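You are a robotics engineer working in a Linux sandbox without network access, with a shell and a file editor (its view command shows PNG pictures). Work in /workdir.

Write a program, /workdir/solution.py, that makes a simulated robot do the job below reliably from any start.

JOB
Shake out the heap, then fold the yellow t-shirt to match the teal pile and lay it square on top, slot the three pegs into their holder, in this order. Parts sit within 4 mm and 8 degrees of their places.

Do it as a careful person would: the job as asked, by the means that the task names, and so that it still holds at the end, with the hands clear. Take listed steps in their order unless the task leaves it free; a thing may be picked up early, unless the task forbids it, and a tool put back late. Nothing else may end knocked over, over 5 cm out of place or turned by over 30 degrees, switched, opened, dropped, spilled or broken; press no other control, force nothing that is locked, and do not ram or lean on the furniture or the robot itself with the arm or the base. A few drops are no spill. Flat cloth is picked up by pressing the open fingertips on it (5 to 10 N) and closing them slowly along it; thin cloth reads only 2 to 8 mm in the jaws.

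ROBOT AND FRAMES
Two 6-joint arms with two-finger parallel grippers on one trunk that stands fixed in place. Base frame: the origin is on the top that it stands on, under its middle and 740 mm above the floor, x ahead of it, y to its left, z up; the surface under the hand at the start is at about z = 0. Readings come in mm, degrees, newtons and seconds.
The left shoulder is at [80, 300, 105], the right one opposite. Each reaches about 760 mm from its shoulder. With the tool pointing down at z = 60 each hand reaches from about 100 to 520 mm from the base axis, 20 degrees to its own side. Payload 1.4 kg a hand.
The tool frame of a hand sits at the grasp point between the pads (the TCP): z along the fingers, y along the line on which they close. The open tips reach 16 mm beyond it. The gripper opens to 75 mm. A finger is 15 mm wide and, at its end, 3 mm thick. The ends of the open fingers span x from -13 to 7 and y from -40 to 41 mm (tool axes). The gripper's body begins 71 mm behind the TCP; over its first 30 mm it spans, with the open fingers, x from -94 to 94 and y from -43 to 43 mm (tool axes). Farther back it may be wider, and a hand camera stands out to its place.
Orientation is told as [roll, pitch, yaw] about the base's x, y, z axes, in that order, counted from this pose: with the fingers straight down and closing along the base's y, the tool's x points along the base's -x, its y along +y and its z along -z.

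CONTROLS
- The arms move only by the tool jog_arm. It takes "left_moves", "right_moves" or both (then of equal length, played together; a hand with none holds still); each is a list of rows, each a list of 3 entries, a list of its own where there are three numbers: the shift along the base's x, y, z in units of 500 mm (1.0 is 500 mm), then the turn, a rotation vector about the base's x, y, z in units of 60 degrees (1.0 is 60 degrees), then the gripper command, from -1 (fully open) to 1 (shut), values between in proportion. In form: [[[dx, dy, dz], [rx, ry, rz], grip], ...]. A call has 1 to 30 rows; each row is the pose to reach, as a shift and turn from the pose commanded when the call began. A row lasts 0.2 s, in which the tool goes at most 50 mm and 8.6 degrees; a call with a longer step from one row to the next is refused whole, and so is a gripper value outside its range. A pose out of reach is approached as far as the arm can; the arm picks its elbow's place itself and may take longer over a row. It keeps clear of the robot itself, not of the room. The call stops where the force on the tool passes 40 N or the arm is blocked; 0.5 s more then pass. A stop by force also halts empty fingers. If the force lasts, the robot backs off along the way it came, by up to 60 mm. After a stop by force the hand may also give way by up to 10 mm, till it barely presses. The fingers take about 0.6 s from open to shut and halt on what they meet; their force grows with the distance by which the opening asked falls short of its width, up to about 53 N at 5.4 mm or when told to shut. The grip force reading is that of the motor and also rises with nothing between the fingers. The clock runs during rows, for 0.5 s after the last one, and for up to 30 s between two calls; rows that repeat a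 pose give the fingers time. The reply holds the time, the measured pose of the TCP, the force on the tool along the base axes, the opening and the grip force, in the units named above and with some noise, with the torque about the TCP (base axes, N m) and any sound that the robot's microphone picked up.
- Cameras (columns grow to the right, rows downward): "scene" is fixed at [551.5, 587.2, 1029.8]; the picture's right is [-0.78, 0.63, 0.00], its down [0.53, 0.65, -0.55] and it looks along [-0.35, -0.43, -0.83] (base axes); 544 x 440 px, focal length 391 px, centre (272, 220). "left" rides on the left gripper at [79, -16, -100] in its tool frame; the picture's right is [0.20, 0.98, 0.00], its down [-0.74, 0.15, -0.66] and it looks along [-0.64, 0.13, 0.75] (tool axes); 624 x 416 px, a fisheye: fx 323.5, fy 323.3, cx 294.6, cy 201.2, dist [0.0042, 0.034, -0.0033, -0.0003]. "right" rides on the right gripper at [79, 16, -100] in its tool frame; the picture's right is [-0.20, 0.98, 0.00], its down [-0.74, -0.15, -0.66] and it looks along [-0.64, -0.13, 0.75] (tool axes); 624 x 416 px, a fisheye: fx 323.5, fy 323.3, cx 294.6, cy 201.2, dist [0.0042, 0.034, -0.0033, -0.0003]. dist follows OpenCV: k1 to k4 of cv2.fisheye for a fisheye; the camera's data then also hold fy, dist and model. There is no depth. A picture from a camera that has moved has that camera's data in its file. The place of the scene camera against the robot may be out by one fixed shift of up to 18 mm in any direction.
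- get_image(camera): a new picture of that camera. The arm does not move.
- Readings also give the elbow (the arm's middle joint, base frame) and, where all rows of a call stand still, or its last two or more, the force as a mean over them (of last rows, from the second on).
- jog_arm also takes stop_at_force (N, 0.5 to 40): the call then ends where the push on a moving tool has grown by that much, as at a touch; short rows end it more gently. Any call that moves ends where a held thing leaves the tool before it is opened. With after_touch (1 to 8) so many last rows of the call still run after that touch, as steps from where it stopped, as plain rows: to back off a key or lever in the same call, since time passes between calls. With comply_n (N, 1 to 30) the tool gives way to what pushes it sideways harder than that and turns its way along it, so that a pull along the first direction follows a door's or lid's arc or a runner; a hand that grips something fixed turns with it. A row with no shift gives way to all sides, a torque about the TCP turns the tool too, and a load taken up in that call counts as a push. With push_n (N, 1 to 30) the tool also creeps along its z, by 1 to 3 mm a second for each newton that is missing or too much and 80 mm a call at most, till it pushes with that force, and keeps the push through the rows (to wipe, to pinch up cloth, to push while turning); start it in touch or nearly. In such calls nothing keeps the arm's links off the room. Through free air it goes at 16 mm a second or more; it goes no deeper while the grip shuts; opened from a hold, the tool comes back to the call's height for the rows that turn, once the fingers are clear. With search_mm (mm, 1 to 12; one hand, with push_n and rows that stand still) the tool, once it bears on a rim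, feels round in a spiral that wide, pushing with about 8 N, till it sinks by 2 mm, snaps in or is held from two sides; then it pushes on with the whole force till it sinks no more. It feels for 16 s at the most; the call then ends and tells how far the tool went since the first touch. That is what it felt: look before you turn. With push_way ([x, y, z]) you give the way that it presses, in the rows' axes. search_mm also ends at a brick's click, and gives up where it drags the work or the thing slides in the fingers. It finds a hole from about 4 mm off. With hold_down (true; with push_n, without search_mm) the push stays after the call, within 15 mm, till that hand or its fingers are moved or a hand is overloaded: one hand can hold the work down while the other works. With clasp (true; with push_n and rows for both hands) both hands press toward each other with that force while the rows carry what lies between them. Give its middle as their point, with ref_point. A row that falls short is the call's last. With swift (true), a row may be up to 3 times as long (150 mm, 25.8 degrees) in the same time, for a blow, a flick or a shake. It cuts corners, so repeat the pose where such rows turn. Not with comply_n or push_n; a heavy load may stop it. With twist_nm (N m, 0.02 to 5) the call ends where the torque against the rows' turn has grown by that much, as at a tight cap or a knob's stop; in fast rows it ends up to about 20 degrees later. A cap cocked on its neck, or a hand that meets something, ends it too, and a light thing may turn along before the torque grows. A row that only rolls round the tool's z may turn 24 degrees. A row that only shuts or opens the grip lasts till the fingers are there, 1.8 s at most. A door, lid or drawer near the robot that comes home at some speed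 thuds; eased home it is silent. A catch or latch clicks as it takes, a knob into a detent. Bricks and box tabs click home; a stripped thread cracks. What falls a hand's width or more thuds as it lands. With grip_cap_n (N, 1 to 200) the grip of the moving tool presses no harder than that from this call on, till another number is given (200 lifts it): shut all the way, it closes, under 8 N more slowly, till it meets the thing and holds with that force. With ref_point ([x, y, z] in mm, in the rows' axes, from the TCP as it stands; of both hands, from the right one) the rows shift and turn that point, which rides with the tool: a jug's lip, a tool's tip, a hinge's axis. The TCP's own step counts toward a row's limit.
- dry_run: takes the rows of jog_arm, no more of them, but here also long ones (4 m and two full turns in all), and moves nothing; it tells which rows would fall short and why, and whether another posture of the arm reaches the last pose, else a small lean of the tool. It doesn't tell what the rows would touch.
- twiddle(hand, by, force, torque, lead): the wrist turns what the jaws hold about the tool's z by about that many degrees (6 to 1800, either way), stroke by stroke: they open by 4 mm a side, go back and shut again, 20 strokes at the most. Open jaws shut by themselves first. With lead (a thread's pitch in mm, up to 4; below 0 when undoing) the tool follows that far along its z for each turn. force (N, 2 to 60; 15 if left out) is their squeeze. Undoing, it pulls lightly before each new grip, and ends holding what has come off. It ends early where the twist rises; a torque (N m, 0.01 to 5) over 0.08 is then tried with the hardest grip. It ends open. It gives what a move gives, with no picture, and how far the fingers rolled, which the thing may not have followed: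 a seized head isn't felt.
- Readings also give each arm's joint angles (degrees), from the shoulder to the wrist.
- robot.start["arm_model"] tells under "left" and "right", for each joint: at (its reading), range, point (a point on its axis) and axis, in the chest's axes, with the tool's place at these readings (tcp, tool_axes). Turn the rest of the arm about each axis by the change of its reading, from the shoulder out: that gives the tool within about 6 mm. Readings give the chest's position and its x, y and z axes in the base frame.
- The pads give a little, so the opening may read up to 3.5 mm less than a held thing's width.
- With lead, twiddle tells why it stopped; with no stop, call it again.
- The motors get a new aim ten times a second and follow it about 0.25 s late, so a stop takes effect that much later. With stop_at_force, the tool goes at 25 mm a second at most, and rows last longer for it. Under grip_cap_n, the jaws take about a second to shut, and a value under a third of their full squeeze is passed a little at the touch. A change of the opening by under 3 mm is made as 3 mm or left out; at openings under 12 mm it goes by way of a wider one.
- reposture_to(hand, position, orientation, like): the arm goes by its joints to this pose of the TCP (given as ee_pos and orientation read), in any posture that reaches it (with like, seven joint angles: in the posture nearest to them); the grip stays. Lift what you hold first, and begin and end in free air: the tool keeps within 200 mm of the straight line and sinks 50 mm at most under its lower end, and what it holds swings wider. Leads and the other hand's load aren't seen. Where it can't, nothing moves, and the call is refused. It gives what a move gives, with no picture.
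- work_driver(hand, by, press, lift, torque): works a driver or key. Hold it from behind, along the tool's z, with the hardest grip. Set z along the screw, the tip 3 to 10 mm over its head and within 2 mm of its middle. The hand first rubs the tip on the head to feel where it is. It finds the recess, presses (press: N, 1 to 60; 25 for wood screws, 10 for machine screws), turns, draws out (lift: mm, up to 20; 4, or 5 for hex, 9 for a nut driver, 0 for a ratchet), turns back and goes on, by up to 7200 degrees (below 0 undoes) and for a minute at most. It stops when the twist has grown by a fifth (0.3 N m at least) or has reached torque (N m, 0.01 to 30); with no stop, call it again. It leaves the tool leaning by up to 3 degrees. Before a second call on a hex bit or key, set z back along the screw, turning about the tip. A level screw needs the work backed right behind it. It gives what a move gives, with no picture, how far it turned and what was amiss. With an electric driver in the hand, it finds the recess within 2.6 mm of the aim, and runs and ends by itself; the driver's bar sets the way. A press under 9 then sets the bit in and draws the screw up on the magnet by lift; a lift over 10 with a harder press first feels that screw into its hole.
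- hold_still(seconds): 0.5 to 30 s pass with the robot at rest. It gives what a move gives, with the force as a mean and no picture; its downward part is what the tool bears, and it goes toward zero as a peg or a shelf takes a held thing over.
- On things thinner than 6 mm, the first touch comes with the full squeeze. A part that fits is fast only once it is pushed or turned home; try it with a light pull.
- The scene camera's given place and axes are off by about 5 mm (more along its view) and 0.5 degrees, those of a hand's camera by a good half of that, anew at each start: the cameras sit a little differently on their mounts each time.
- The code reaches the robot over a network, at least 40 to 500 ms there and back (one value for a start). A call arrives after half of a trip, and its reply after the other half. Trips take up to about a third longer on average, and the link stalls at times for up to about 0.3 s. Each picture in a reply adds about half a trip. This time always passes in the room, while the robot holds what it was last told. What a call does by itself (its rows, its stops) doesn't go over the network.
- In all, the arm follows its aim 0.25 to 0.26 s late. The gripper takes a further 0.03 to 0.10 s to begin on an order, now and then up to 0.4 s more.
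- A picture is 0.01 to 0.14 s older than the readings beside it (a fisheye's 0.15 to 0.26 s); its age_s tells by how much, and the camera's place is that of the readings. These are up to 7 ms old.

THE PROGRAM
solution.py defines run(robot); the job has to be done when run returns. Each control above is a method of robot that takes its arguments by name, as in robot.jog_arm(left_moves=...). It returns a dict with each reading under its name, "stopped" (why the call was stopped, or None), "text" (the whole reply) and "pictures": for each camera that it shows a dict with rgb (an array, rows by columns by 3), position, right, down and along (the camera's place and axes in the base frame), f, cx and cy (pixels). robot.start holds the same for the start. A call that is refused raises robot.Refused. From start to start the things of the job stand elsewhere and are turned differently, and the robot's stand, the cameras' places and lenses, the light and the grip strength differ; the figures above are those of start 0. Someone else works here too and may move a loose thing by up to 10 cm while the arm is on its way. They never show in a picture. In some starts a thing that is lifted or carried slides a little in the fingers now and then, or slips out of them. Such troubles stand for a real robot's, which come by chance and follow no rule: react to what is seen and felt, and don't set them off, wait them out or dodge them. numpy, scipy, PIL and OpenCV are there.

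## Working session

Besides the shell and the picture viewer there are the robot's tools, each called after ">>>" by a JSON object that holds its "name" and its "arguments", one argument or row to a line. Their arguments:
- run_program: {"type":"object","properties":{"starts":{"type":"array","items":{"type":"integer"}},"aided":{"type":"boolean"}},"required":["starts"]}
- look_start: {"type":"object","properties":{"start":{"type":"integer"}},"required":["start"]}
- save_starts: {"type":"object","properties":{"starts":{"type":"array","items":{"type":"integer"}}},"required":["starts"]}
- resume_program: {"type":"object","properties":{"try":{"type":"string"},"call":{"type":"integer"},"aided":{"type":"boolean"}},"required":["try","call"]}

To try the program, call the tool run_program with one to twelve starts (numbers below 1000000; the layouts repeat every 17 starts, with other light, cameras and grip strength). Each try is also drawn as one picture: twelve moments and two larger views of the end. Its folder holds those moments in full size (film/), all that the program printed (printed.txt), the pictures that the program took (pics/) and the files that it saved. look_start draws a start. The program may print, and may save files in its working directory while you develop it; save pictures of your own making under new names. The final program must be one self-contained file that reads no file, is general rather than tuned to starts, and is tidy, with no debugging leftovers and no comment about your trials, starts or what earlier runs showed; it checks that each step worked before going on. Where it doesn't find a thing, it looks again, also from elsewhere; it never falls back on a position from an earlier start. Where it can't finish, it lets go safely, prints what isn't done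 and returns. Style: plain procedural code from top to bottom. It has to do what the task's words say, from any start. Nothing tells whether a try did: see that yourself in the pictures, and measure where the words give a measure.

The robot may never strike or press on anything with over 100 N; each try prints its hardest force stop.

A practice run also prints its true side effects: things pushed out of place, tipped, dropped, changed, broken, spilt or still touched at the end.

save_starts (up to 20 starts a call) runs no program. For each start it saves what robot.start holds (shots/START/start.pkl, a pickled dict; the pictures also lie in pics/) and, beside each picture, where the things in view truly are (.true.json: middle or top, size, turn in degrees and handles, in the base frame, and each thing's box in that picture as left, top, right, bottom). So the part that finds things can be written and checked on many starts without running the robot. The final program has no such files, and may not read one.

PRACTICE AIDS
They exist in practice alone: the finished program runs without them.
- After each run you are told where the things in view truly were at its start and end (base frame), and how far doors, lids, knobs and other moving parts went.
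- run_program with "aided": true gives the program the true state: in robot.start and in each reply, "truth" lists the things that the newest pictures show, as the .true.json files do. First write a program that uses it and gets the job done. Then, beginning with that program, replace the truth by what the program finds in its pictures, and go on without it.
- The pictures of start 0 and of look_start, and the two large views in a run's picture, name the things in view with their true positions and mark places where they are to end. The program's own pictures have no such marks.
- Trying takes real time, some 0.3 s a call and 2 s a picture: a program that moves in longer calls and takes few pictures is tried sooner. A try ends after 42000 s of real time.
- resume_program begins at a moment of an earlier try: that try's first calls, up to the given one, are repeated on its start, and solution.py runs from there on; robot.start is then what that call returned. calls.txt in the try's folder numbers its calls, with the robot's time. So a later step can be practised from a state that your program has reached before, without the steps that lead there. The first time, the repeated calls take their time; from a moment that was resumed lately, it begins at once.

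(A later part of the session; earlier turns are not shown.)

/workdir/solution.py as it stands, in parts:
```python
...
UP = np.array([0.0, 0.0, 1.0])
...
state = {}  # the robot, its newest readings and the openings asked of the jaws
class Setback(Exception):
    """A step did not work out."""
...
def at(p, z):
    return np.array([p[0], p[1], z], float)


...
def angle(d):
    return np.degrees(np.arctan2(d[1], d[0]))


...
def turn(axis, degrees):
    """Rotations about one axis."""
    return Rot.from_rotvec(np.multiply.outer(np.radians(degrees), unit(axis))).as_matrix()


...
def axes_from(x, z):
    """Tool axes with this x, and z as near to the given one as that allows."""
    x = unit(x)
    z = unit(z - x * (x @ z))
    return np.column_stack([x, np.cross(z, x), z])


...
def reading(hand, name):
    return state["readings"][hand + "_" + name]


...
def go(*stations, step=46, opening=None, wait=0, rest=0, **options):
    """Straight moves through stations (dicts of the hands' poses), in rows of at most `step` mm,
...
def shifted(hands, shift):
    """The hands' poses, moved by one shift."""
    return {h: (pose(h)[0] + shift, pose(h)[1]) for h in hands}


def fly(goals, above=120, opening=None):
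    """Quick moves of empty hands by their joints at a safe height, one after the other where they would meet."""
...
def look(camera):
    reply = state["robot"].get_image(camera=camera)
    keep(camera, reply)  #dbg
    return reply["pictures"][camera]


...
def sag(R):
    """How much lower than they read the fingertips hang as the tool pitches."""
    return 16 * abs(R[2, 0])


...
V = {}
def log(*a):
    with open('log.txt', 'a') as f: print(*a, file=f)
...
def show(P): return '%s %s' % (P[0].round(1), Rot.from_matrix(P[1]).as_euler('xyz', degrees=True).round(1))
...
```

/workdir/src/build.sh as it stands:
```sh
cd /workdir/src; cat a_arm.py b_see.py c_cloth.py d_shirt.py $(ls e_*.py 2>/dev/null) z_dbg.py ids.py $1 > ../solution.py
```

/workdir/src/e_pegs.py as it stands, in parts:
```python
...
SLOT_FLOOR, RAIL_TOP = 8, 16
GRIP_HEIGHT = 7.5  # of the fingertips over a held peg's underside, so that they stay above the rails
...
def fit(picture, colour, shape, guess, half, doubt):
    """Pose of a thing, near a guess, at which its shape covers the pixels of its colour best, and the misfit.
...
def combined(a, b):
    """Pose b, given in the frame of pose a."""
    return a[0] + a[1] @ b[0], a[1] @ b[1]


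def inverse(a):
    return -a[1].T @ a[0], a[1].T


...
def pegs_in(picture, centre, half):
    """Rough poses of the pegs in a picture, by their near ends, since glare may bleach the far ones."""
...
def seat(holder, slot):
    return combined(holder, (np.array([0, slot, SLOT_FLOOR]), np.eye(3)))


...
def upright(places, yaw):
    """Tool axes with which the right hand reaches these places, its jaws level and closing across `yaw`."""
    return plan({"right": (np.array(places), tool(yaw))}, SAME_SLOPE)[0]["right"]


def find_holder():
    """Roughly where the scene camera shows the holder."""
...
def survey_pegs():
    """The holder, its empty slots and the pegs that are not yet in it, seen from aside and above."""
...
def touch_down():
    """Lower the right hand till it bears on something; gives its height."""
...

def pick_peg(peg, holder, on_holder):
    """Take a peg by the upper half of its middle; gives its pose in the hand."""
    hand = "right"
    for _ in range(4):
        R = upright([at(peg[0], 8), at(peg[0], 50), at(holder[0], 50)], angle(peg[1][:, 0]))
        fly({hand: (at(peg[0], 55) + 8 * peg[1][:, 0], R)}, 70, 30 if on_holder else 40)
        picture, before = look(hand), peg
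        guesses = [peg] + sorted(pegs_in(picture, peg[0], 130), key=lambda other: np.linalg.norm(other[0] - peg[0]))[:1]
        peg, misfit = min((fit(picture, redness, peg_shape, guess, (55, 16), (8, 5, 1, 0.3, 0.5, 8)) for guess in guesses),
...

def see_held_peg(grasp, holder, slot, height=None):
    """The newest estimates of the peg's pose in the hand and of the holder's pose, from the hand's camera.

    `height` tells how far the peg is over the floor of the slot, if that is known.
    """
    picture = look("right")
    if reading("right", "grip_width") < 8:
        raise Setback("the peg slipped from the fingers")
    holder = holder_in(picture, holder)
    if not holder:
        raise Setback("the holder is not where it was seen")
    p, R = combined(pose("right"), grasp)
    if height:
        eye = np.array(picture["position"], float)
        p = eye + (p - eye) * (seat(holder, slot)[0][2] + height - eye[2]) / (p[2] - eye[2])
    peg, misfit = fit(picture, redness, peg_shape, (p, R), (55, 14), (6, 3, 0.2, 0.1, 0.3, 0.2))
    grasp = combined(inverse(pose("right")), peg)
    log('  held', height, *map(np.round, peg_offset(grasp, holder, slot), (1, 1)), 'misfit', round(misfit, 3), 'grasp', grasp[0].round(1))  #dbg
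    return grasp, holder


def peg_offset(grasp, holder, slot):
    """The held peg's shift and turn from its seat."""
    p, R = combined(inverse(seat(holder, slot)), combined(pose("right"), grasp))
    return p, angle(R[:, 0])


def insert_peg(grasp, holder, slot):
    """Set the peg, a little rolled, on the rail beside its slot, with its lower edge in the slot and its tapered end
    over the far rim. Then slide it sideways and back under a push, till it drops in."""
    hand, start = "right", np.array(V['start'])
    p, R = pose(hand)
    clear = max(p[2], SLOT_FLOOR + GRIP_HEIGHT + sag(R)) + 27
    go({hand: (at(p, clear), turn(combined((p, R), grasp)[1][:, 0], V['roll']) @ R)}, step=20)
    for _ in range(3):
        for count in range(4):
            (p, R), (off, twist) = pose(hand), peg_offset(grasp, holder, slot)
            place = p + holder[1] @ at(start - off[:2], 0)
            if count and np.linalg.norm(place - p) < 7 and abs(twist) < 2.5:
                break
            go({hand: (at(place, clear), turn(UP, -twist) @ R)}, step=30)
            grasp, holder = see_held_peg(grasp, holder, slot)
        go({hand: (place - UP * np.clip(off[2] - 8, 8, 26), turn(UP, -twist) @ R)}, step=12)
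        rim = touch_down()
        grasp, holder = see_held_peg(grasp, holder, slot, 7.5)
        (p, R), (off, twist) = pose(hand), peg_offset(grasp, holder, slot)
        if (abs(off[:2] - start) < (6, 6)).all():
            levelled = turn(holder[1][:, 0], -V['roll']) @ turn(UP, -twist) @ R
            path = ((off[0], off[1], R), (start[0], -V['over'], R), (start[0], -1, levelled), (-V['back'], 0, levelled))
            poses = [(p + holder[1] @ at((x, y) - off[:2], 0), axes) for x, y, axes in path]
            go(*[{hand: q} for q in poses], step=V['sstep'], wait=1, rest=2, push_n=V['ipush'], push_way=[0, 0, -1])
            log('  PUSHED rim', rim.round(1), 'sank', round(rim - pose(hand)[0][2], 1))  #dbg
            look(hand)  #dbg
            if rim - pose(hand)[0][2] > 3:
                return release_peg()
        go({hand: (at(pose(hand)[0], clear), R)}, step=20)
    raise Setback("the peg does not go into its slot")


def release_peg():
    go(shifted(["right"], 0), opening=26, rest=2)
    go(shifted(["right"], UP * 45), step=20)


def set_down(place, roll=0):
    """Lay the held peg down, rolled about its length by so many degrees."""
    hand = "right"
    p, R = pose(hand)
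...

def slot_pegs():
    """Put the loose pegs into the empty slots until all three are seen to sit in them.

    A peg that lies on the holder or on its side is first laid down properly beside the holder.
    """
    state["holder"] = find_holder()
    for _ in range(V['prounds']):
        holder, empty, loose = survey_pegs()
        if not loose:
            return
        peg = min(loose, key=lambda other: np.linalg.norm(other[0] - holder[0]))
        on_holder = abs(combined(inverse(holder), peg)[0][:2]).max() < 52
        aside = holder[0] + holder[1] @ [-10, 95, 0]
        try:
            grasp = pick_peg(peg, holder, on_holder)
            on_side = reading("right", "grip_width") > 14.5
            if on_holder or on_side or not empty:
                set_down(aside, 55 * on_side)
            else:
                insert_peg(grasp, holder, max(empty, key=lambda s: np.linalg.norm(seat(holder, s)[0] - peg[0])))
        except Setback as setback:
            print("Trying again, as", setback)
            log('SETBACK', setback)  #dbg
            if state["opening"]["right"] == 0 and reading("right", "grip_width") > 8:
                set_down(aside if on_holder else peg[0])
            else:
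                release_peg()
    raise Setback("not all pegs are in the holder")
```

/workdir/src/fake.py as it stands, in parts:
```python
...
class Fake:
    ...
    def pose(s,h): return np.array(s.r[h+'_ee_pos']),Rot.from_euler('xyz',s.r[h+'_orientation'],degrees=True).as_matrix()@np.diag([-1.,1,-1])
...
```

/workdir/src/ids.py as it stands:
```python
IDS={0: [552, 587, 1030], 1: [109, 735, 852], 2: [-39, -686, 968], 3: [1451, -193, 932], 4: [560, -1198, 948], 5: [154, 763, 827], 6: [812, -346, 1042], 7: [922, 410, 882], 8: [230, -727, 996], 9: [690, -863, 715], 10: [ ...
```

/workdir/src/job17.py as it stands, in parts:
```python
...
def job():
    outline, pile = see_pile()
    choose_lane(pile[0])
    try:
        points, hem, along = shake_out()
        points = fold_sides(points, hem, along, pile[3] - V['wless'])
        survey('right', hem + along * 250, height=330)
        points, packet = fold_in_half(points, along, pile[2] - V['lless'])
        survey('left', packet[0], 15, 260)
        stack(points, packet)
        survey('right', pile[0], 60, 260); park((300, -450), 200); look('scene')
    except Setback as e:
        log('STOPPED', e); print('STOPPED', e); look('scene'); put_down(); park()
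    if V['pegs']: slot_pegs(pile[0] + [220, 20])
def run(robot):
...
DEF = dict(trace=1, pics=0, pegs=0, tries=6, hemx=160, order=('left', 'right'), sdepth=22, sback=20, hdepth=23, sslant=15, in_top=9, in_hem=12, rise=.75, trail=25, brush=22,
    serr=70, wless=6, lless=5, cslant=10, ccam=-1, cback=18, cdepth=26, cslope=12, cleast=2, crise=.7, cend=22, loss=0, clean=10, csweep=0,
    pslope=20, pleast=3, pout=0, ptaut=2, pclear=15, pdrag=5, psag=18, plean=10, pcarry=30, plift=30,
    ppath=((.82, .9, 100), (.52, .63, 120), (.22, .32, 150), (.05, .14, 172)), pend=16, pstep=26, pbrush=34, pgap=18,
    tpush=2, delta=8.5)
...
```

```bash
cd /workdir; python - <<'E'
s=open('src/e_pegs.py').read()
a=s.index('def pick_peg'); b=s.index('def see_held_peg')
s=s[:a]+'''def holds_peg():
    return state["opening"]["right"] == 0 and reading("right", "grip_width") > 8


def pick_peg(peg, holder, heights):
    """Take a peg by its middle, at the first of these heights over the ground that works; gives its pose in the hand."""
    hand = "right"
    for _ in range(4):
        R = upright([at(peg[0], 8), at(peg[0], 50), at(holder[0], 50)], angle(peg[1][:, 0]))
        fly({hand: (at(peg[0], 55) + 8 * peg[1][:, 0], R)}, 70, 32)
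        picture, before = look(hand), peg
        guesses = [peg] + sorted(pegs_in(picture, peg[0], 130), key=lambda other: np.linalg.norm(other[0] - peg[0]))[:1]
        peg, misfit = min((fit(picture, redness, peg_shape, guess, (55, 16), (8, 5, 1, 0.3, 0.5, 8)) for guess in guesses),
                          key=lambda found: found[1])
        log('  peg', show(peg), 'misfit', round(misfit, 3), 'was', show(before))  #dbg
        if misfit > 0.6:
            raise Setback("the peg is not where it was seen")
        if np.linalg.norm((peg[0] - before[0])[:2]) < 20:
            break
    R = turn(UP, angle(peg[1][:, 0]) - angle(before[1][:, 0])) @ R
    go({hand: (at(peg[0], 36), R)}, rest=1)
    go({hand: (at(peg[0], 14 + sag(R)), R)}, step=24)
    ground = touch_down()
    for height in heights:
        goal = at(peg[0], ground + height), R
        for _ in range(3):
            go({hand: goal}, opening=32)
            if np.linalg.norm((pose(hand)[0] - goal[0]) * (0.5, 0.5, 1)) < 1.3:
                break
        go(shifted([hand], 0), opening=0, rest=3)
        p, axes = pose(hand)
        log('  ground', round(ground, 1), 'delta', round(p[2] - ground, 1))  #dbg
        if holds_peg():
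            return combined(inverse((p, axes)), (at(p, ground), axes_from(np.cross(axes[:, 1], UP), -axes[:, 2])))
        go(shifted([hand], 0), opening=32, rest=2)
    raise Setback("the fingers missed the peg")


'''+s[b:]
s=s.replace('''    if reading("right", "grip_width") < 8:
        raise Setback("the peg slipped''','''    if not holds_peg():
        raise Setback("the peg slipped''')
a=s.index('def insert_peg')
s=s[:a]+'''def insert_peg(grasp, holder, slot):
    """Set the peg on the rail beside its slot, where the camera shows its offset without parallax. Then set it
    over the slot and rub it sideways under a light push, again and again till it drops in."""
    hand, lengthwise, sideways = "right", holder[1][:, 0], holder[1][:, 1]

    def over_slot(aside, z):
        """The tapered end leads in by itself, so the peg is set a little toward it."""
        (p, R), (off, twist) = pose(hand), peg_offset(grasp, holder, slot)
        return {hand: (at(p + lengthwise * (V['bias'] - off[0]) + sideways * (aside - off[1]), z), turn(UP, -twist) @ R)}

    p, R = pose(hand)
    clear = max(p[2], SLOT_FLOOR + GRIP_HEIGHT + sag(R)) + 27
    go({hand: (at(p, clear), R)}, step=20)
    for _ in range(4):
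        go(over_slot(7, clear), step=30)
        grasp, holder = see_held_peg(grasp, holder, slot)
        lengthwise, sideways = holder[1][:, 0], holder[1][:, 1]
        if np.linalg.norm(over_slot(7, clear)[hand][0] - pose(hand)[0]) < 6:
            break
    go(over_slot(7, pose(hand)[0][2] - np.clip(peg_offset(grasp, holder, slot)[0][2] - 10, 8, 20)), step=12)
    rim = touch_down()
    for attempt in range(8):
        grasp, holder = see_held_peg(grasp, holder, slot, RAIL_TOP - SLOT_FLOOR)
        go(shifted([hand], UP * 8), over_slot(6, rim + 8), over_slot(0, rim + 6), over_slot(0, rim + 1), step=5)
        touch_down()
        log('  PECK sank', round(rim - pose(hand)[0][2], 1), 'at', peg_offset(grasp, holder, slot)[0].round(1))  #dbg
        if rim - pose(hand)[0][2] < 4 and V['rub']:
            grasp, holder = see_held_peg(grasp, holder, slot, RAIL_TOP - SLOT_FLOOR)
            rub = -sideways * np.sign(peg_offset(grasp, holder, slot)[0][1]) * V['rub']
            go(shifted([hand], rub), shifted([hand], 0), step=3, wait=2, push_n=V['ipush'], push_way=[0, 0, -1])
            log('  RUB sank', round(rim - pose(hand)[0][2], 1), 'at', peg_offset(grasp, holder, slot)[0].round(1))  #dbg
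        if rim - pose(hand)[0][2] > 4:
            go(shifted([hand], -lengthwise * (peg_offset(grasp, holder, slot)[0][0] + 2)), rest=1)
            look(hand)  #dbg
            return release_peg()
    raise Setback("the peg does not go into its slot")


def release_peg():
    go(shifted(["right"], 0), opening=26, rest=2)
    go(shifted(["right"], -pose("right")[1][:, 2] * 45), step=20)


def set_down(place):
    """Lay the held peg down; one that is held on its side is rolled upright."""
    hand = "right"
    p, R = pose(hand)
    rolled = turn(np.cross(R[:, 1], UP), -62 if reading(hand, "grip_width") > 14.5 else 0) @ R
    go({hand: (at(p, 60), R)}, {hand: (at(place, 60), R)}, {hand: (at(place, 60), rolled)}, step=30)
    go({hand: (at(place, 22), rolled)}, step=20)
    touch_down()
    release_peg()


def slot_pegs():
    """Put the loose pegs into the empty slots until all three are seen to sit in them.

    A peg that lies on the holder or on its side is first laid down properly beside the holder.
    """
    state["holder"] = find_holder()
    for _ in range(V['prounds']):
        holder, empty, loose = survey_pegs()
        if not loose:
            return
        peg, *others = sorted(loose, key=lambda other: np.linalg.norm(other[0] - holder[0]))
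        on_holder = abs(combined(inverse(holder), peg)[0][:2]).max() < 52
        free = next(p for p in (holder[0] + holder[1] @ [-25, y, 0] for y in range(100, 500, 50))
                    if all(np.linalg.norm(other[0] - p) > 48 for other in others))
        try:
            grasp = pick_peg(peg, holder, (1.5,) if on_holder else (GRIP_HEIGHT, 1.5))
            if np.linalg.norm(grasp[0]) < 4.5 or reading("right", "grip_width") > 14.5 or not empty:
                set_down(free)
            else:
                insert_peg(grasp, holder, max(empty, key=lambda s: np.linalg.norm(seat(holder, s)[0] - peg[0])))
        except Setback as setback:
            print("Trying again, as", setback)
            log('SETBACK', setback)  #dbg
            if holds_peg():
                set_down(free)
            else:
                release_peg()
    raise Setback("not all pegs are in the holder")
'''
open('src/e_pegs.py','w').write(s)
j=open('src/job17.py').read()
j=j.replace("slot_pegs(pile[0] + [220, 20])","slot_pegs()")
a=j.index('DEF = ')
j=j[:a]+'''DEF = dict(trace=0, pics=0, pegs=1, tries=6, hemx=160, order=('left', 'right'), sdepth=22, sback=20, hdepth=23, sslant=15, in_top=9, in_hem=12, rise=.75, trail=25, brush=22,
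    serr=70, wless=4, lless=2, cslant=10, ccam=-1, cback=18, cdepth=26, cslope=12, cleast=2, crise=.7, cend=22, loss=0, clean=10, csweep=0,
    pslope=20, pleast=3, pout=0, ptaut=(-4, 6), pclear=15, pdrag=5, psag=18, plean=10, pcarry=30, plift=30,
    ppath=((.82, .9, 100), (.52, .63, 120), (.22, .32, 150), (.05, .14, 172)), pend=16, pstep=26, pbrush=34, pgap=18,
    tpush=7, aside=6, bias=3, rub=14, ipush=4, prounds=4)
N = dict(flip=0, cback=22, pleft=('side', 22, 30, 0, 180), pright=('side', 22, 30, 10, 180), proll=(1, 0), pyaw=0)
T = dict(flip=1, pleft=('side', 22, 30, 0, 180), pright=('end', 20, 34, 25, 135), proll=(0, 1), pyaw=-115)
U = dict(N, flip=1, cback=18, proll=(0, 0))
VAR = {i: dict(DEF, **v) for i, v in {
 1: dict(N), 4: dict(T, rub=18), 8: dict(U, rub=0), 13: dict(N, plift=90, rub=18, ipush=6), 15: dict(U, csweep=180, cslant=40), 16: dict(N, cslant=0, cback=30, sdepth=30, rub=10),
 12: dict(N, rise=.6), 2: dict(N, rub=18), 3: dict(T), 5: dict(U, order=('right', 'left'), rub=0), 0: dict(T, rise=.9), 6: dict(N, trail=45, rub=18, ipush=3)}.items()}
'''
open('src/job17.py','w').write(j)
E
sh src/build.sh job17.py; python src/fake.py 1 3 5 12 2>&1 | cut -c1-300; python - <<'E'
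import ast,builtins
src=open('/workdir/solution.py').read(); t=ast.parse(src)
defined=set(dir(builtins))
for n in ast.walk(t):
    if isinstance(n,(ast.FunctionDef,ast.ClassDef)): defined.add(n.name)
    elif isinstance(n,ast.Name) and isinstance(n.ctx,ast.Store): defined.add(n.id)
    elif isinstance(n,ast.arg): defined.add(n.arg)
    elif isinstance(n,ast.alias): defined.add(n.asname or n.name)
    elif isinstance(n,ast.ExceptHandler): defined.add(n.name)
print({n.id for n in ast.walk(t) if isinstance(n,ast.Name)}-defined)
import re; ns={}; exec(src,ns); print(set(re.findall(r"V\['(\w+)'\]",src))-set(ns['VAR'][1]))
from collections import Counter; print([k for k,v in Counter(n.name for n in t.body if isinstance(n,ast.FunctionDef)).items() if v>1])
E
```

```text
STOPPED the holder or a peg is not in sight
END 1 192.2 cpu 13 bad [] gap [(86.8, 70, 47, 74)]
STOPPED the holder or a peg is not in sight
STOPPED the holder or a peg is not in sight
END 3 213.3 cpu 13 bad [(91.7, 'right', [202.0, 151.0, 79.0], [57.0, 58.0, 40.0, 90.0, 32.0, 73.0])] gap [(108.1, 69, 43, 78)]
STOPPED the holder or a peg is not in sight
STOPPED the holder or a peg is not in sight
END 5 208.2 cpu 12 bad [] gap [(92.1, 61, 44, 76)]
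STOPPED the holder or a peg is not in sight
STOPPED the holder or a peg is not in sight
END 12 195.9 cpu 13 bad [] gap [(80.2, 51, 47, 95)]
STOPPED the holder or a peg is not in sight
set()
set()
[]
```

```bash
cd /workdir && ls && ls runs | tail -5 && wc -l src/*.py && cat src/build.sh && cat src/job17.py
```

```text
dev
old
pics
runs
shots
solution.py
src
start0
020_start3
020_start4
020_start5
020_start6
020_start7
  282 src/a_arm.py
  204 src/b_see.py
  213 src/c_cloth.py
  359 src/d_shirt.py
  332 src/e_pegs.py
   96 src/fake.py
   11 src/fk.py
    1 src/ids.py
   50 src/job11.py
   32 src/job13.py
   58 src/job14.py
   48 src/job15.py
   18 src/job16.py
   32 src/job17.py
   11 src/job18.py
   41 src/z_dbg.py
 1788 total
cd /workdir/src; cat a_arm.py b_see.py c_cloth.py d_shirt.py $(ls e_*.py 2>/dev/null) z_dbg.py ids.py $1 > ../solution.py
def survey(hand, p, z=0, height=360):
    look_down(hand, at(p, z), height)
def job():
    outline, pile = see_pile()
    choose_lane(pile[0])
    try:
        points, hem, along = shake_out()
        points = fold_sides(points, hem, along, pile[3] - V['wless'])
        survey('right', hem + along * 250, height=330)
        points, packet = fold_in_half(points, along, pile[2] - V['lless'])
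        survey('left', packet[0], 15, 260)
        stack(points, packet)
        survey('right', pile[0], 60, 260); park((300, -450), 200); look('scene')
    except Setback as e:
        log('STOPPED', e); print('STOPPED', e); look('scene'); put_down(); park()
    if V['pegs']: slot_pegs()
def run(robot):
    begin(robot); V.update(VAR[which(robot)]); log(V)
    try: job()
    except Setback as e: log('STOPPED', e); print('STOPPED', e); look('scene')
    finally: dump()
DEF = dict(trace=0, pics=0, pegs=1, tries=6, hemx=160, order=('left', 'right'), sdepth=22, sback=20, hdepth=23, sslant=15, in_top=9, in_hem=12, rise=.75, trail=25, brush=22,
    serr=70, wless=4, lless=2, cslant=10, ccam=-1, cback=18, cdepth=26, cslope=12, cleast=2, crise=.7, cend=22, loss=0, clean=10, csweep=0,
    pslope=20, pleast=3, pout=0, ptaut=(-4, 6), pclear=15, pdrag=5, psag=18, plean=10, pcarry=30, plift=30,
    ppath=((.82, .9, 100), (.52, .63, 120), (.22, .32, 150), (.05, .14, 172)), pend=16, pstep=26, pbrush=34, pgap=18,
    tpush=7, aside=6, bias=3, rub=14, ipush=4, prounds=4)
N = dict(flip=0, cback=22, pleft=('side', 22, 30, 0, 180), pright=('side', 22, 30, 10, 180), proll=(1, 0), pyaw=0)
T = dict(flip=1, pleft=('side', 22, 30, 0, 180), pright=('end', 20, 34, 25, 135), proll=(0, 1), pyaw=-115)
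U = dict(N, flip=1, cback=18, proll=(0, 0))
VAR = {i: dict(DEF, **v) for i, v in {
 1: dict(N), 4: dict(T, rub=18), 8: dict(U, rub=0), 13: dict(N, plift=90, rub=18, ipush=6), 15: dict(U, csweep=180, cslant=40), 16: dict(N, cslant=0, cback=30, sdepth=30, rub=10),
 12: dict(N, rise=.6), 2: dict(N, rub=18), 3: dict(T), 5: dict(U, order=('right', 'left'), rub=0), 0: dict(T, rise=.9), 6: dict(N, trail=45, rub=18, ipush=3)}.items()}
```

```bash
cd /workdir && cat src/a_arm.py src/b_see.py
```

```text
from itertools import product

import cv2
import numpy as np
from scipy.optimize import least_squares
from scipy.spatial.transform import Rotation as Rot

HANDS = ("left", "right")
SIDE = {"left": 1, "right": -1}
OTHER = {"left": "right", "right": "left"}
BASE = {"left": np.array([60.0, 300.0]), "right": np.array([60.0, -300.0])}
TOOL_DOWN = np.diag([-1.0, 1.0, -1.0])
TIP = np.array([-3.0, 0.0, 16.0])  # middle of the fingertips, in the tool frame
WRIST_TO_TIP = TIP + [43.5, 0, 166.5]
UP = np.array([0.0, 0.0, 1.0])
AHEAD = np.array([1.0, 0.0])
JOINT_RANGE = np.array([[-140, -84, 28, -83, -83, -113], [140, 114, 168, 83, 83, 113]])
# Balls that stand for the left arm (the right one mirrors y): link, centre in the link's frame, radius.
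BALLS = np.array([
    [0, 0, 0, 137, 50], [0, 0, -10, 262, 58], [1, 0, -5, 70, 39], [1, 0, -5, 125, 25], [1, 0, -7, 180, 24],
    [1, -5, -19, 265, 22], [2, 0, -25, 49, 20], [2, -78, 0, 79, 30], [2, -35, 0, 79, 25], [3, 7, -13, 36, 20],
    [4, 8, 0, -83, 30], [4, -82, -38, -92, 14], [4, -88, 35, -92, 12], [4, 81, -23, -135, 14],
    [4, 70, 26, -98, 10], [4, -45, 0, -100, 25], [4, 3, 0, -10, 14]])
RADII = BALLS[:, 4]
ALONG_EDGE = (1, 0.12, 0.12)  # cloth bends freely about the fingertips' edge, the tool's x
SAME_SLOPE = ((0.15, 1, 0.15), (0.15, 1, 0.15), (0.15, 13, 0.15))  # the jaws close as steeply as asked
SAME_FACING = ((0.2, 0.1, 0.1), (0.5, 8, 0.5), (0.2, 0.1, 0.1))  # what hangs from the jaws keeps facing the robot

state = {}  # the robot, its newest readings and the openings asked of the jaws


class Setback(Exception):
    """A step did not work out."""


# ---------------------------------------------------------------- geometry

def unit(v):
    v = np.asarray(v, float)
    return v / (np.linalg.norm(v) + 1e-12)


def at(p, z):
    return np.array([p[0], p[1], z], float)


def left_of(d):
    return np.array([-d[1], d[0]])


def angle(d):
    return np.degrees(np.arctan2(d[1], d[0]))


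def heading(degrees):
    return np.array([np.cos(np.radians(degrees)), np.sin(np.radians(degrees))])


def turn(axis, degrees):
    """Rotations about one axis."""
    return Rot.from_rotvec(np.multiply.outer(np.radians(degrees), unit(axis))).as_matrix()


def tilt(lean):
    """Turn that leans the fingertips along `lean`, by its length in degrees."""
    return turn([lean[1], -lean[0], 0], np.hypot(*lean))


def tool(yaw, lean=(0, 0)):
    return tilt(lean) @ turn(UP, yaw) @ TOOL_DOWN


def axes_from(x, z):
    """Tool axes with this x, and z as near to the given one as that allows."""
    x = unit(x)
    z = unit(z - x * (x @ z))
    return np.column_stack([x, np.cross(z, x), z])


def turn_between(Ra, Rb):
    return np.degrees(Rot.from_matrix(Rb @ Ra.T).as_rotvec())


def between(a, b, t):
    """The pose a share t of the way from a to b. A pose is (place of the fingertips, tool axes as columns)."""
    return a[0] + (b[0] - a[0]) * t, cv2.Rodrigues(np.radians(turn_between(a[1], b[1])) * t)[0] @ a[1]


# ---------------------------------------------------------------- arm model

def joints(hand, p, R):
    """Joint angles for a pose or a stack of poses. Beyond reach the elbow bends backward."""
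    wrist = p - R @ WRIST_TO_TIP - at(BASE[hand], 105)
    swing = np.arctan2(wrist[..., 1], wrist[..., 0])
    cos, sin = np.cos(swing)[..., None], np.sin(swing)[..., None]
    out, left, up = cos * R[..., 0, :] + sin * R[..., 1, :], cos * R[..., 1, :] - sin * R[..., 0, :], R[..., 2, :]
    pitch = np.arctan2(out[..., 2], up[..., 2]) % (2 * np.pi)
    r = np.hypot(wrist[..., 0], wrist[..., 1]) - 20 - 73.9 * np.sin(pitch)
    h = wrist[..., 2] - 73.9 * np.cos(pitch)
    c = (r * r + h * h - 264 ** 2 - 252.2 ** 2) / (2 * 264 * 252.2)
    bend = np.arccos(np.clip(c, -1, 1)) - np.maximum(0, c - 1)
    shoulder = np.arctan2(r, h) - np.arctan2(252.2 * np.sin(bend), 264 + 252.2 * np.cos(bend))
    elbow = bend + np.radians(13.77)
    x = out * np.cos(pitch)[..., None] - up * np.sin(pitch)[..., None]
    return np.degrees(np.stack([swing, shoulder, elbow, pitch - shoulder - elbow,
                                np.arcsin(np.clip(left[..., 2], -1, 1)), np.arctan2(-x[..., 1], x[..., 0])], -1))


def frames(hand, q):
    """Origins and axes of the links for a stack of joint angles; the last one is the tool's pose."""
    x, y, z = np.eye(3)
    swing = turn(z, q[:, 0])
    upper, fore, wrist = [swing @ turn(y, a) for a in (q[:, 1], q[:, 1:3].sum(1) - 13.77, q[:, 1:4].sum(1))]
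    neck = wrist @ turn(x, -q[:, 4])
    axes = [upper, fore, wrist, neck, neck @ turn(z, q[:, 5])]
    steps = [at(BASE[hand], 105) + 20 * swing @ x, 264 * upper @ z, 252.2 * fore @ z, 73.9 * wrist @ z,
             axes[4] @ WRIST_TO_TIP]
    return np.cumsum(steps, 0), np.array(axes)


def balls(hand, q):
    """Centres of the arm's balls, for each row of joint angles."""
    origins, axes = frames(hand, np.atleast_2d(q))
    link = BALLS[:, 0]
    return np.swapaxes(origins[link], 0, 1) + np.einsum("bnij,bj->nbi", axes[link], BALLS[:, 1:4] * [1, SIDE[hand], 1])


def gap(a, b):
    """Least distance between two arms, given by their balls."""
    return (np.linalg.norm(a[:, :, None] - b[:, None], axis=-1) - RADII[:, None] - RADII).min((1, 2))


def strain(hand, q, other, floor):
    """By how much postures break the joints' ranges or come too near the arm's own axis, the table,
    the trunk or the other arm."""
    own = balls(hand, q)
    shoulder, elbow, pitch = np.radians([q[:, 1], q[:, 1:3].sum(1) - 13.77, q[:, 1:4].sum(1)])
    excess = [
        (12 - 264 * np.sin(shoulder) - 252.2 * np.sin(elbow) - 73.9 * np.sin(pitch)) / 4,
        np.maximum(JOINT_RANGE[0] - q, q - JOINT_RANGE[1]).max(1),
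        np.minimum(q[:, 2] - 123, q[:, 2] + 0.35 * q[:, 3] - 146),
        (50 - q[:, 2]) / 12,
        (floor + 6 + RADII - own[..., 2])[:, :-1].max(1),
        (58 + RADII - np.linalg.norm(own[..., :2], axis=-1)).max(1),
        (105 + RADII - np.linalg.norm(own - at(BASE[OTHER[hand]], 50), axis=-1)).max(1),
        np.zeros(len(q)) if other is None else (40 - gap(own, other)) / 2]
    return (np.maximum(0, excess) ** 2).sum(0)


def plan(wishes, care=1, floor=0, before=None):
    """Tool axes, as near to each hand's wish as the arms can take them.

    A wish is (places, axes). `care` weighs the errors of the axes' components (base axes by tool axes);
    `before` holds the poses just before, to whose joint angles the new ones keep close.
    """
    dice = np.random.default_rng(0)
    best = {h: (before or wishes)[h][1] for h in wishes}
    arms = {h: None if h in wishes else balls(h, joints(h, *pose(h))) for h in HANDS}
    total = {}
    for spread in (30, 22, 15, 10, 6, 3, 1.5):
        for h, (places, wish) in wishes.items():
            turns = Rot.from_rotvec(dice.normal(0, spread, (120 if before else 500, 3)), degrees=True).as_matrix()
            R = np.concatenate([[best[h], wish], turns @ best[h]])
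            cost = ((R - wish) ** 2 * care).sum((1, 2))
            for p in np.atleast_2d(places):
                q = joints(h, p, R)
                cost += strain(h, q, arms[OTHER[h]], floor) / 30 + (np.maximum(0, abs(q[:, 4]) - 55) / 50) ** 2
            if before:
                cost += (((q - joints(h, *before[h])) / 55) ** 4).sum(1)
            best[h], arms[h], total[h] = R[cost.argmin()], balls(h, q[cost.argmin()]), cost.min()
    return best, sum(total.values())


def planned(stations, care, floor=0):
    """Stations (dicts of the hands' wished poses), cut short and given axes that the arms can take."""
    done = [{h: pose(h) for h in stations[0]}]
    for a, b in zip(done[:1] + list(stations), stations):
        count = 1 + int(max(max(np.linalg.norm(b[h][0] - a[h][0]) / 70,
                                np.linalg.norm(turn_between(a[h][1], b[h][1])) / 25) for h in b))
        for t in np.linspace(0, 1, count + 1)[1:]:
            wishes = {h: between(a[h], b[h], t) for h in b}
            axes, cost = plan(wishes, care, floor, done[-1])
            done.append({h: (wishes[h][0], axes[h]) for h in b})
            trace(done[-1], wishes, cost)  #dbg
    return done[1:]


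# ---------------------------------------------------------------- moving

def reading(hand, name):
    return state["readings"][hand + "_" + name]


def pose(hand):
    R = Rot.from_euler("xyz", reading(hand, "orientation"), degrees=True).as_matrix() @ TOOL_DOWN
    return np.array(reading(hand, "ee_pos"), float) + R @ TIP, R


def play(rows, **options):
    """Play each hand's rows of (place, axes, opening); tells why they were stopped, if they were."""
    count = len(next(iter(rows.values())))
    for first in range(0, count, 30):
        moves = {}
        for hand, own in rows.items():
            p0, R0 = own[first - 1][:2] if first else pose(hand)
            moves[hand + "_moves"] = [
                [((p - R @ TIP - p0 + R0 @ TIP) / 500).tolist(), (turn_between(R0, R) / 60).tolist(),
                 float(np.clip(1 - opening / 37.5, -1, 1))]
                for p, R, opening in own[first:first + 30]]
            state["opening"][hand] = own[first:first + 30][-1][2]
        state["readings"] = state["robot"].jog_arm(**moves, **options)
        note(rows)  #dbg
        if state["readings"]["stopped"]:
            return state["readings"]["stopped"]
    return None


def go(*stations, step=46, opening=None, wait=0, rest=0, **options):
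    """Straight moves through stations (dicts of the hands' poses), in rows of at most `step` mm,
    with `wait` rows at the first station and `rest` rows at the last."""
    path = [{h: pose(h) for h in stations[0]}, *stations]
    degrees = 20 if options.get("swift") else 8
    total = np.cumsum([0] + [1e-6 + max(
        max(np.linalg.norm(b[h][0] - b[h][1] @ TIP - a[h][0] + a[h][1] @ TIP) / step,
            np.linalg.norm(turn_between(a[h][1], b[h][1])) / degrees) for h in a) for a, b in zip(path, path[1:])])
    marks = np.interp(np.linspace(0, total[-1], int(total[-1]) + 2)[1:], total, np.arange(len(path)))
    rows = {h: [] for h in path[0]}
    for mark in sorted([*marks, *[1] * wait, *[marks[-1]] * rest]):
        i = min(int(mark), len(path) - 2)
        for h, own in rows.items():
            own.append((*between(path[i][h], path[i + 1][h], mark - i),
                        state["opening"][h] if opening is None else opening))
    return play(rows, **options)


def shifted(hands, shift):
    """The hands' poses, moved by one shift."""
    return {h: (pose(h)[0] + shift, pose(h)[1]) for h in hands}


def fly(goals, above=120, opening=None):
    """Quick moves of empty hands by their joints at a safe height, one after the other where they would meet."""
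    ends = [{h: pose(h) for h in goals}, goals]
    if max(np.linalg.norm((goals[h][0] - pose(h)[0])[:2]) + np.linalg.norm(turn_between(goals[h][1], pose(h)[1]))
           for h in goals) < 50:
        return go(goals, opening=opening, rest=1)
    raised = []
    for end in ends:
        wishes = {h: (at(p, max(p[2], above)), R) for h, (p, R) in end.items()}
        axes = plan(wishes, floor=above - 40)[0]
        raised.append({h: (wishes[h][0], axes[h]) for h in goals})
    first, last = [{h: joints(h, *end.get(h, pose(h))) for h in HANDS} for end in raised]
    t = np.linspace(0, 1, 25)
    routes = []
    for share, lead in ((1, "left"), (0.7, "left"), (0.7, "right"), (0.5, "left"), (0.5, "right")):
        q = {h: first[h] + np.outer(np.clip((t if h == lead else t - 1 + share) / share, 0, 1), last[h] - first[h])
             for h in HANDS}
        routes.append((sum(strain(h, q[h], balls(OTHER[h], q[OTHER[h]]), 0).max() for h in goals) - 40 * share, q))
    log('  fly', [round(r[0]) for r in routes])  #dbg
    tools = {h: [part[-1] for part in frames(h, q)] for h, q in min(routes, key=lambda r: r[0])[1].items()}
    middle = [{h: (at(tools[h][0][i], max(tools[h][0][i][2], above)), tools[h][1][i]) for h in goals}
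              for i in range(len(t))]
    return go(*middle, goals, step=100, opening=opening, rest=1, swift=True)


def park(centre=(340, 0), radius=260):
    """Put the arms where they hide least of a patch of the table from the scene camera."""
    eye = np.array(state["robot"].start["pictures"]["scene"]["position"], float)
    spots = np.array([at(centre + r * radius * heading(a), 0) for r in (0.5, 1) for a in range(0, 360, 15)])
    sight = (eye - spots) / np.linalg.norm(eye - spots, axis=1)[:, None]
    goals = {}
    for hand in HANDS:
        options = []
        for swing, r in product((70, 100, 130), (250, 380)):
            out = heading(SIDE[hand] * swing)
            goal = at(BASE[hand] + r * out, 150), tool(angle(out), out * 12)
            miss = np.linalg.norm(np.cross(balls(hand, joints(hand, *goal))[0, :, None] - spots, sight), axis=-1)
            options.append(((miss < np.maximum(RADII, 45)[:, None] + 25).any(0).sum() + swing / 100 + r / 1000, goal))
        goals[hand] = min(options, key=lambda o: o[0])[1]
    fly(goals, above=140)


# ---------------------------------------------------------------- seeing

def look(camera):
    reply = state["robot"].get_image(camera=camera)
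    keep(camera, reply)  #dbg
    return reply["pictures"][camera]


def project(picture, points):
    axes = np.array([picture["right"], picture["down"], picture["along"]], float)
    q = (points - np.array(picture["position"], float)) @ axes.T
    if "dist" in picture:
        r = np.hypot(q[..., 0], q[..., 1]) + 1e-9
        theta = np.arctan2(r, q[..., 2])
        scale = theta * np.polyval(list(picture["dist"])[::-1] + [1], theta ** 2) / r
    else:
        scale = 1 / np.maximum(q[..., 2], 1)
    return (picture["cx"] + picture["f"] * q[..., 0] * scale,
            picture["cy"] + picture.get("fy", picture["f"]) * q[..., 1] * scale)


def grid(centre, half, step, along=AHEAD):
    """Places on the table, row by row along `along`; `half` is the half length and half width."""
    s, t = np.meshgrid(*[np.arange(-v, v + step / 2, step) for v in np.broadcast_to(half, 2)], indexing="ij")
    return np.asarray(centre[:2], float) + s[..., None] * along + t[..., None] * left_of(along)


def sample(picture, points):
    """The picture's colours at a grid of points; black where it does not show them."""
    u, v = project(picture, points)
    smooth = cv2.GaussianBlur(np.asarray(picture["rgb"], np.float32), (0, 0), 0.6)
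    return cv2.remap(smooth, u.astype(np.float32), v.astype(np.float32), cv2.INTER_LINEAR)


def top_view(picture, places, z):
    return sample(picture, np.dstack([places, np.full(places.shape[:2], float(z))]))


def disc(pixels):
    return cv2.getStructuringElement(cv2.MORPH_ELLIPSE, (int(pixels) | 1, int(pixels) | 1))


def morph(mask, operation, pixels):
    return cv2.morphologyEx(mask.astype(np.uint8), operation, disc(pixels)) > 0


def yellowness(view):
    r, g, b = view[..., 0], view[..., 1], view[..., 2]
    return np.where(r > g - 12, (g - b - 0.7 * (r - g)) / (g + 60), 0)


def yellow(view, step):
    """Yellow cloth, with the narrow highlights on it that the camera shows as white."""
    cloth = yellowness(view) > 0.11
    white = (view[..., :2].min(-1) > 246) & ~cloth
    narrow = white & ~morph(morph(white, cv2.MORPH_OPEN, 24 / step), cv2.MORPH_DILATE, 16 / step)
    return cloth | (narrow & morph(cloth, cv2.MORPH_DILATE, 20 / step))


def teal(view, step):
    r, g, b = view[..., 0], view[..., 1], view[..., 2]
    return (g - r > 0.13 * (g + 40)) & (b - r > 0.72 * (g - r))


def patches(picture, colour, centre, half, step, heights):
    """Points of the table under each thing of a colour that fills these heights; the largest comes first."""
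    places = grid(centre, half, step)
    views = [top_view(picture, places, z) for z in heights]
    mask = morph(np.all([colour(v, step) for v in views], 0), cv2.MORPH_OPEN, 4 / step)
    weight = np.clip(yellowness(views[0]) - 0.15, 0.001, 0.1) if colour is yellow else mask
    found = []
    for outline in cv2.findContours(mask.astype(np.uint8), cv2.RETR_EXTERNAL, cv2.CHAIN_APPROX_NONE)[0]:
        if cv2.contourArea(outline) * step ** 2 > 120:
            found.append(cv2.drawContours(np.zeros(mask.shape, np.uint8), [outline], -1, 1, -1) > 0)
    return [places[inside] for inside in sorted(found, key=lambda inside: -weight[inside].sum())]


def in_view(picture, hand, places, z):
    """Which places a hand's picture shows, clear of its own fingers."""
    p, R = pose(hand)
    free = np.zeros(np.shape(picture["rgb"]), np.float32)
    free[2:-90, 2:-2] = 1
    for side in (1, -1):
        corners = [(x, side * (reading(hand, "grip_width") / 2 + y), depth) for depth, width, thickness in
                   ((2, 10, 5), (-35, 15, 12), (-75, 22, 28)) for x in (-width, width) for y in (-2, thickness)]
        pixels = np.column_stack(project(picture, p + np.array(corners) @ R.T)).astype(np.int32)
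        cv2.fillConvexPoly(free, cv2.convexHull(pixels), (0, 0, 0))
    return top_view(dict(picture, rgb=free), places, z)[..., 0] > 0.99


def raster(points, centre, half, step, along=AHEAD):
    """Which cells of a grid hold points."""
    mask = np.zeros(grid(centre, half, step).shape[:2], bool)
    cells = np.rint(((points - centre[:2]) @ np.column_stack([along, left_of(along)]) + half) / step).astype(int)
    cells = cells[((cells >= 0) & (cells < mask.shape)).all(1)]
    mask[cells[:, 0], cells[:, 1]] = True
    return mask


def offset(picture, hand, colour, heights, outline, p, guess):
    """By how much a hand's picture shows a known outline shifted around p, and how well the two agree then."""
    step, half, reach = 2.5, 100, 45
    places = grid(p + guess, half, step)
    seen = np.all([colour(top_view(picture, places, z), step) for z in heights], 0)
    weight = np.exp(-((places - p - guess) ** 2).sum(-1) / 2 / 55 ** 2)
    weight *= np.all([in_view(picture, hand, places, z) for z in heights], 0)
    known = raster(outline, p, half + reach, step)
    agreed = cv2.matchTemplate(np.float32(2 * known - 1), np.float32((2 * seen - 1) * weight), cv2.TM_CCORR)
    agreed /= weight.sum() + 1
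    shifts = -grid((0, 0), reach, step)
    best = np.unravel_index((agreed - (shifts ** 2).sum(-1) / 150 ** 2).argmax(), agreed.shape)
    return guess + shifts[best], agreed[best]


def footprint(*search):
    return (patches(*search) + [np.zeros((0, 2))])[0]


def nearby(points, p, radius):
    return points[np.linalg.norm(points - p[:2], axis=1) < radius]


def tip_of(points, out):
    reach = points @ out
    return points[reach > reach.max() - 3].mean(0)


def corner_of(points, side, end):
    """Where a thing's side and end meet; `side` and `end` point outward, at right angles."""
    p = tip_of(points, unit(side + end))
    for _ in range(2):
        back, inward = (p - points) @ end, (p - points) @ side
        along_side = points[(back > 12) & (back < 36)]
        along_end = points[(inward > 6) & (inward < 32)]
        if min(len(along_side), len(along_end)) < 10:
            break
        p = side * np.percentile(along_side @ side, 99) + end * np.percentile(along_end @ end, 99)
    return p


def farthest_pair(points):
    hull = cv2.convexHull(points.astype(np.float32))[:, 0].astype(float)
    apart = np.linalg.norm(hull[:, None] - hull, axis=-1)
    return hull[list(np.unravel_index(apart.argmax(), apart.shape))]


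def box_of(points, toward=AHEAD):
    """Middle, axis (the one nearest to `toward`), length and width of the tightest box."""
    centre, _, degrees = cv2.minAreaRect(points.astype(np.float32))
    axis = max((heading(degrees + k) for k in (0, 90, 180, 270)), key=lambda d: d @ toward)
    return np.array(centre), axis, np.ptp(points @ axis), np.ptp(points @ left_of(axis))


def see_shirt(thick=6):
    """The shirt's footprint in the scene camera, with the arms out of the way."""
    park()
    points = footprint(look("scene"), yellow, (350, 60), (300, 560), 2, (thick / 2,))
    if len(points) < 2000:
        raise Setback("the yellow shirt is not in sight")
    return points


def look_down(hand, target, height):
    """A picture from as nearly straight above `target` as the hand's camera gets."""
    start = state["robot"].start["pictures"][hand]
    p0, R0 = state["start pose"][hand]
    mount = R0.T @ (np.array(start["position"]) - p0)
    sight = R0.T @ unit(np.array(start["along"]) - 0.15 * np.array(start["down"]))
    out = unit(target[:2] - BASE[hand])
    other = balls(OTHER[hand], joints(OTHER[hand], *pose(OTHER[hand])))
    options = []
    for back, aside in product(range(-80, 400, 40), (0, -60, 60)):
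        eye = target + at(left_of(out) * aside - out * back, height)
        R = turn(target - eye, np.arange(0, 360, 10)) @ Rot.align_vectors([unit(target - eye)], [sight])[0].as_matrix()
        p = eye - R @ mount
        q = joints(hand, p, R)
        cost = np.hypot(back, aside) + 0.3 * abs(q[:, 5]) + 10 * strain(hand, q, other, 100)
        options.append((cost.min(), p[cost.argmin()], R[cost.argmin()]))
    fly({hand: min(options, key=lambda o: o[0])[1:]}, above=170, opening=75)
    go(shifted([hand], 0))
    return look(hand)


def neckline(picture, hand, centre, half, opening, z):
    """How clearly a hand's picture shows the front collar's arc, open toward `opening`, and where."""
    places = grid(centre, np.add(half, 70), 1, opening)
    view = top_view(picture, places, z)
    cloth = morph(yellow(view, 1) & in_view(picture, hand, places, z), cv2.MORPH_ERODE, 9)
    shade = np.log(view[..., 1] + view[..., 2] + 20)
    s, t = np.mgrid[-12:13, -12:13]
    scores = []
    for depth in (42, 54, 66):
        lines = []
        for u in np.linspace(-0.9, 0.9, 11):
            normal = unit([1, -2 * u * depth / 55])
            across, along = (s * normal[0] + t * normal[1]) / 1.3, (s * normal[1] - t * normal[0]) / 4.5
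            kernel = (across ** 2 - 1) * np.exp(-(across ** 2 + along ** 2) / 2)
            dark = cv2.dilate(cv2.filter2D(shade, -1, kernel - kernel.mean()) * cloth, disc(7))
            lines.append(np.roll(dark, (-round(depth * u * u), -round(55 * u)), (0, 1))[70:-70, 70:-70])
        scores.append(np.percentile(lines, 25, axis=0))
    score = np.max(scores, 0)
    return score.max(), places[70:-70, 70:-70][np.unravel_index(score.argmax(), score.shape)]
```

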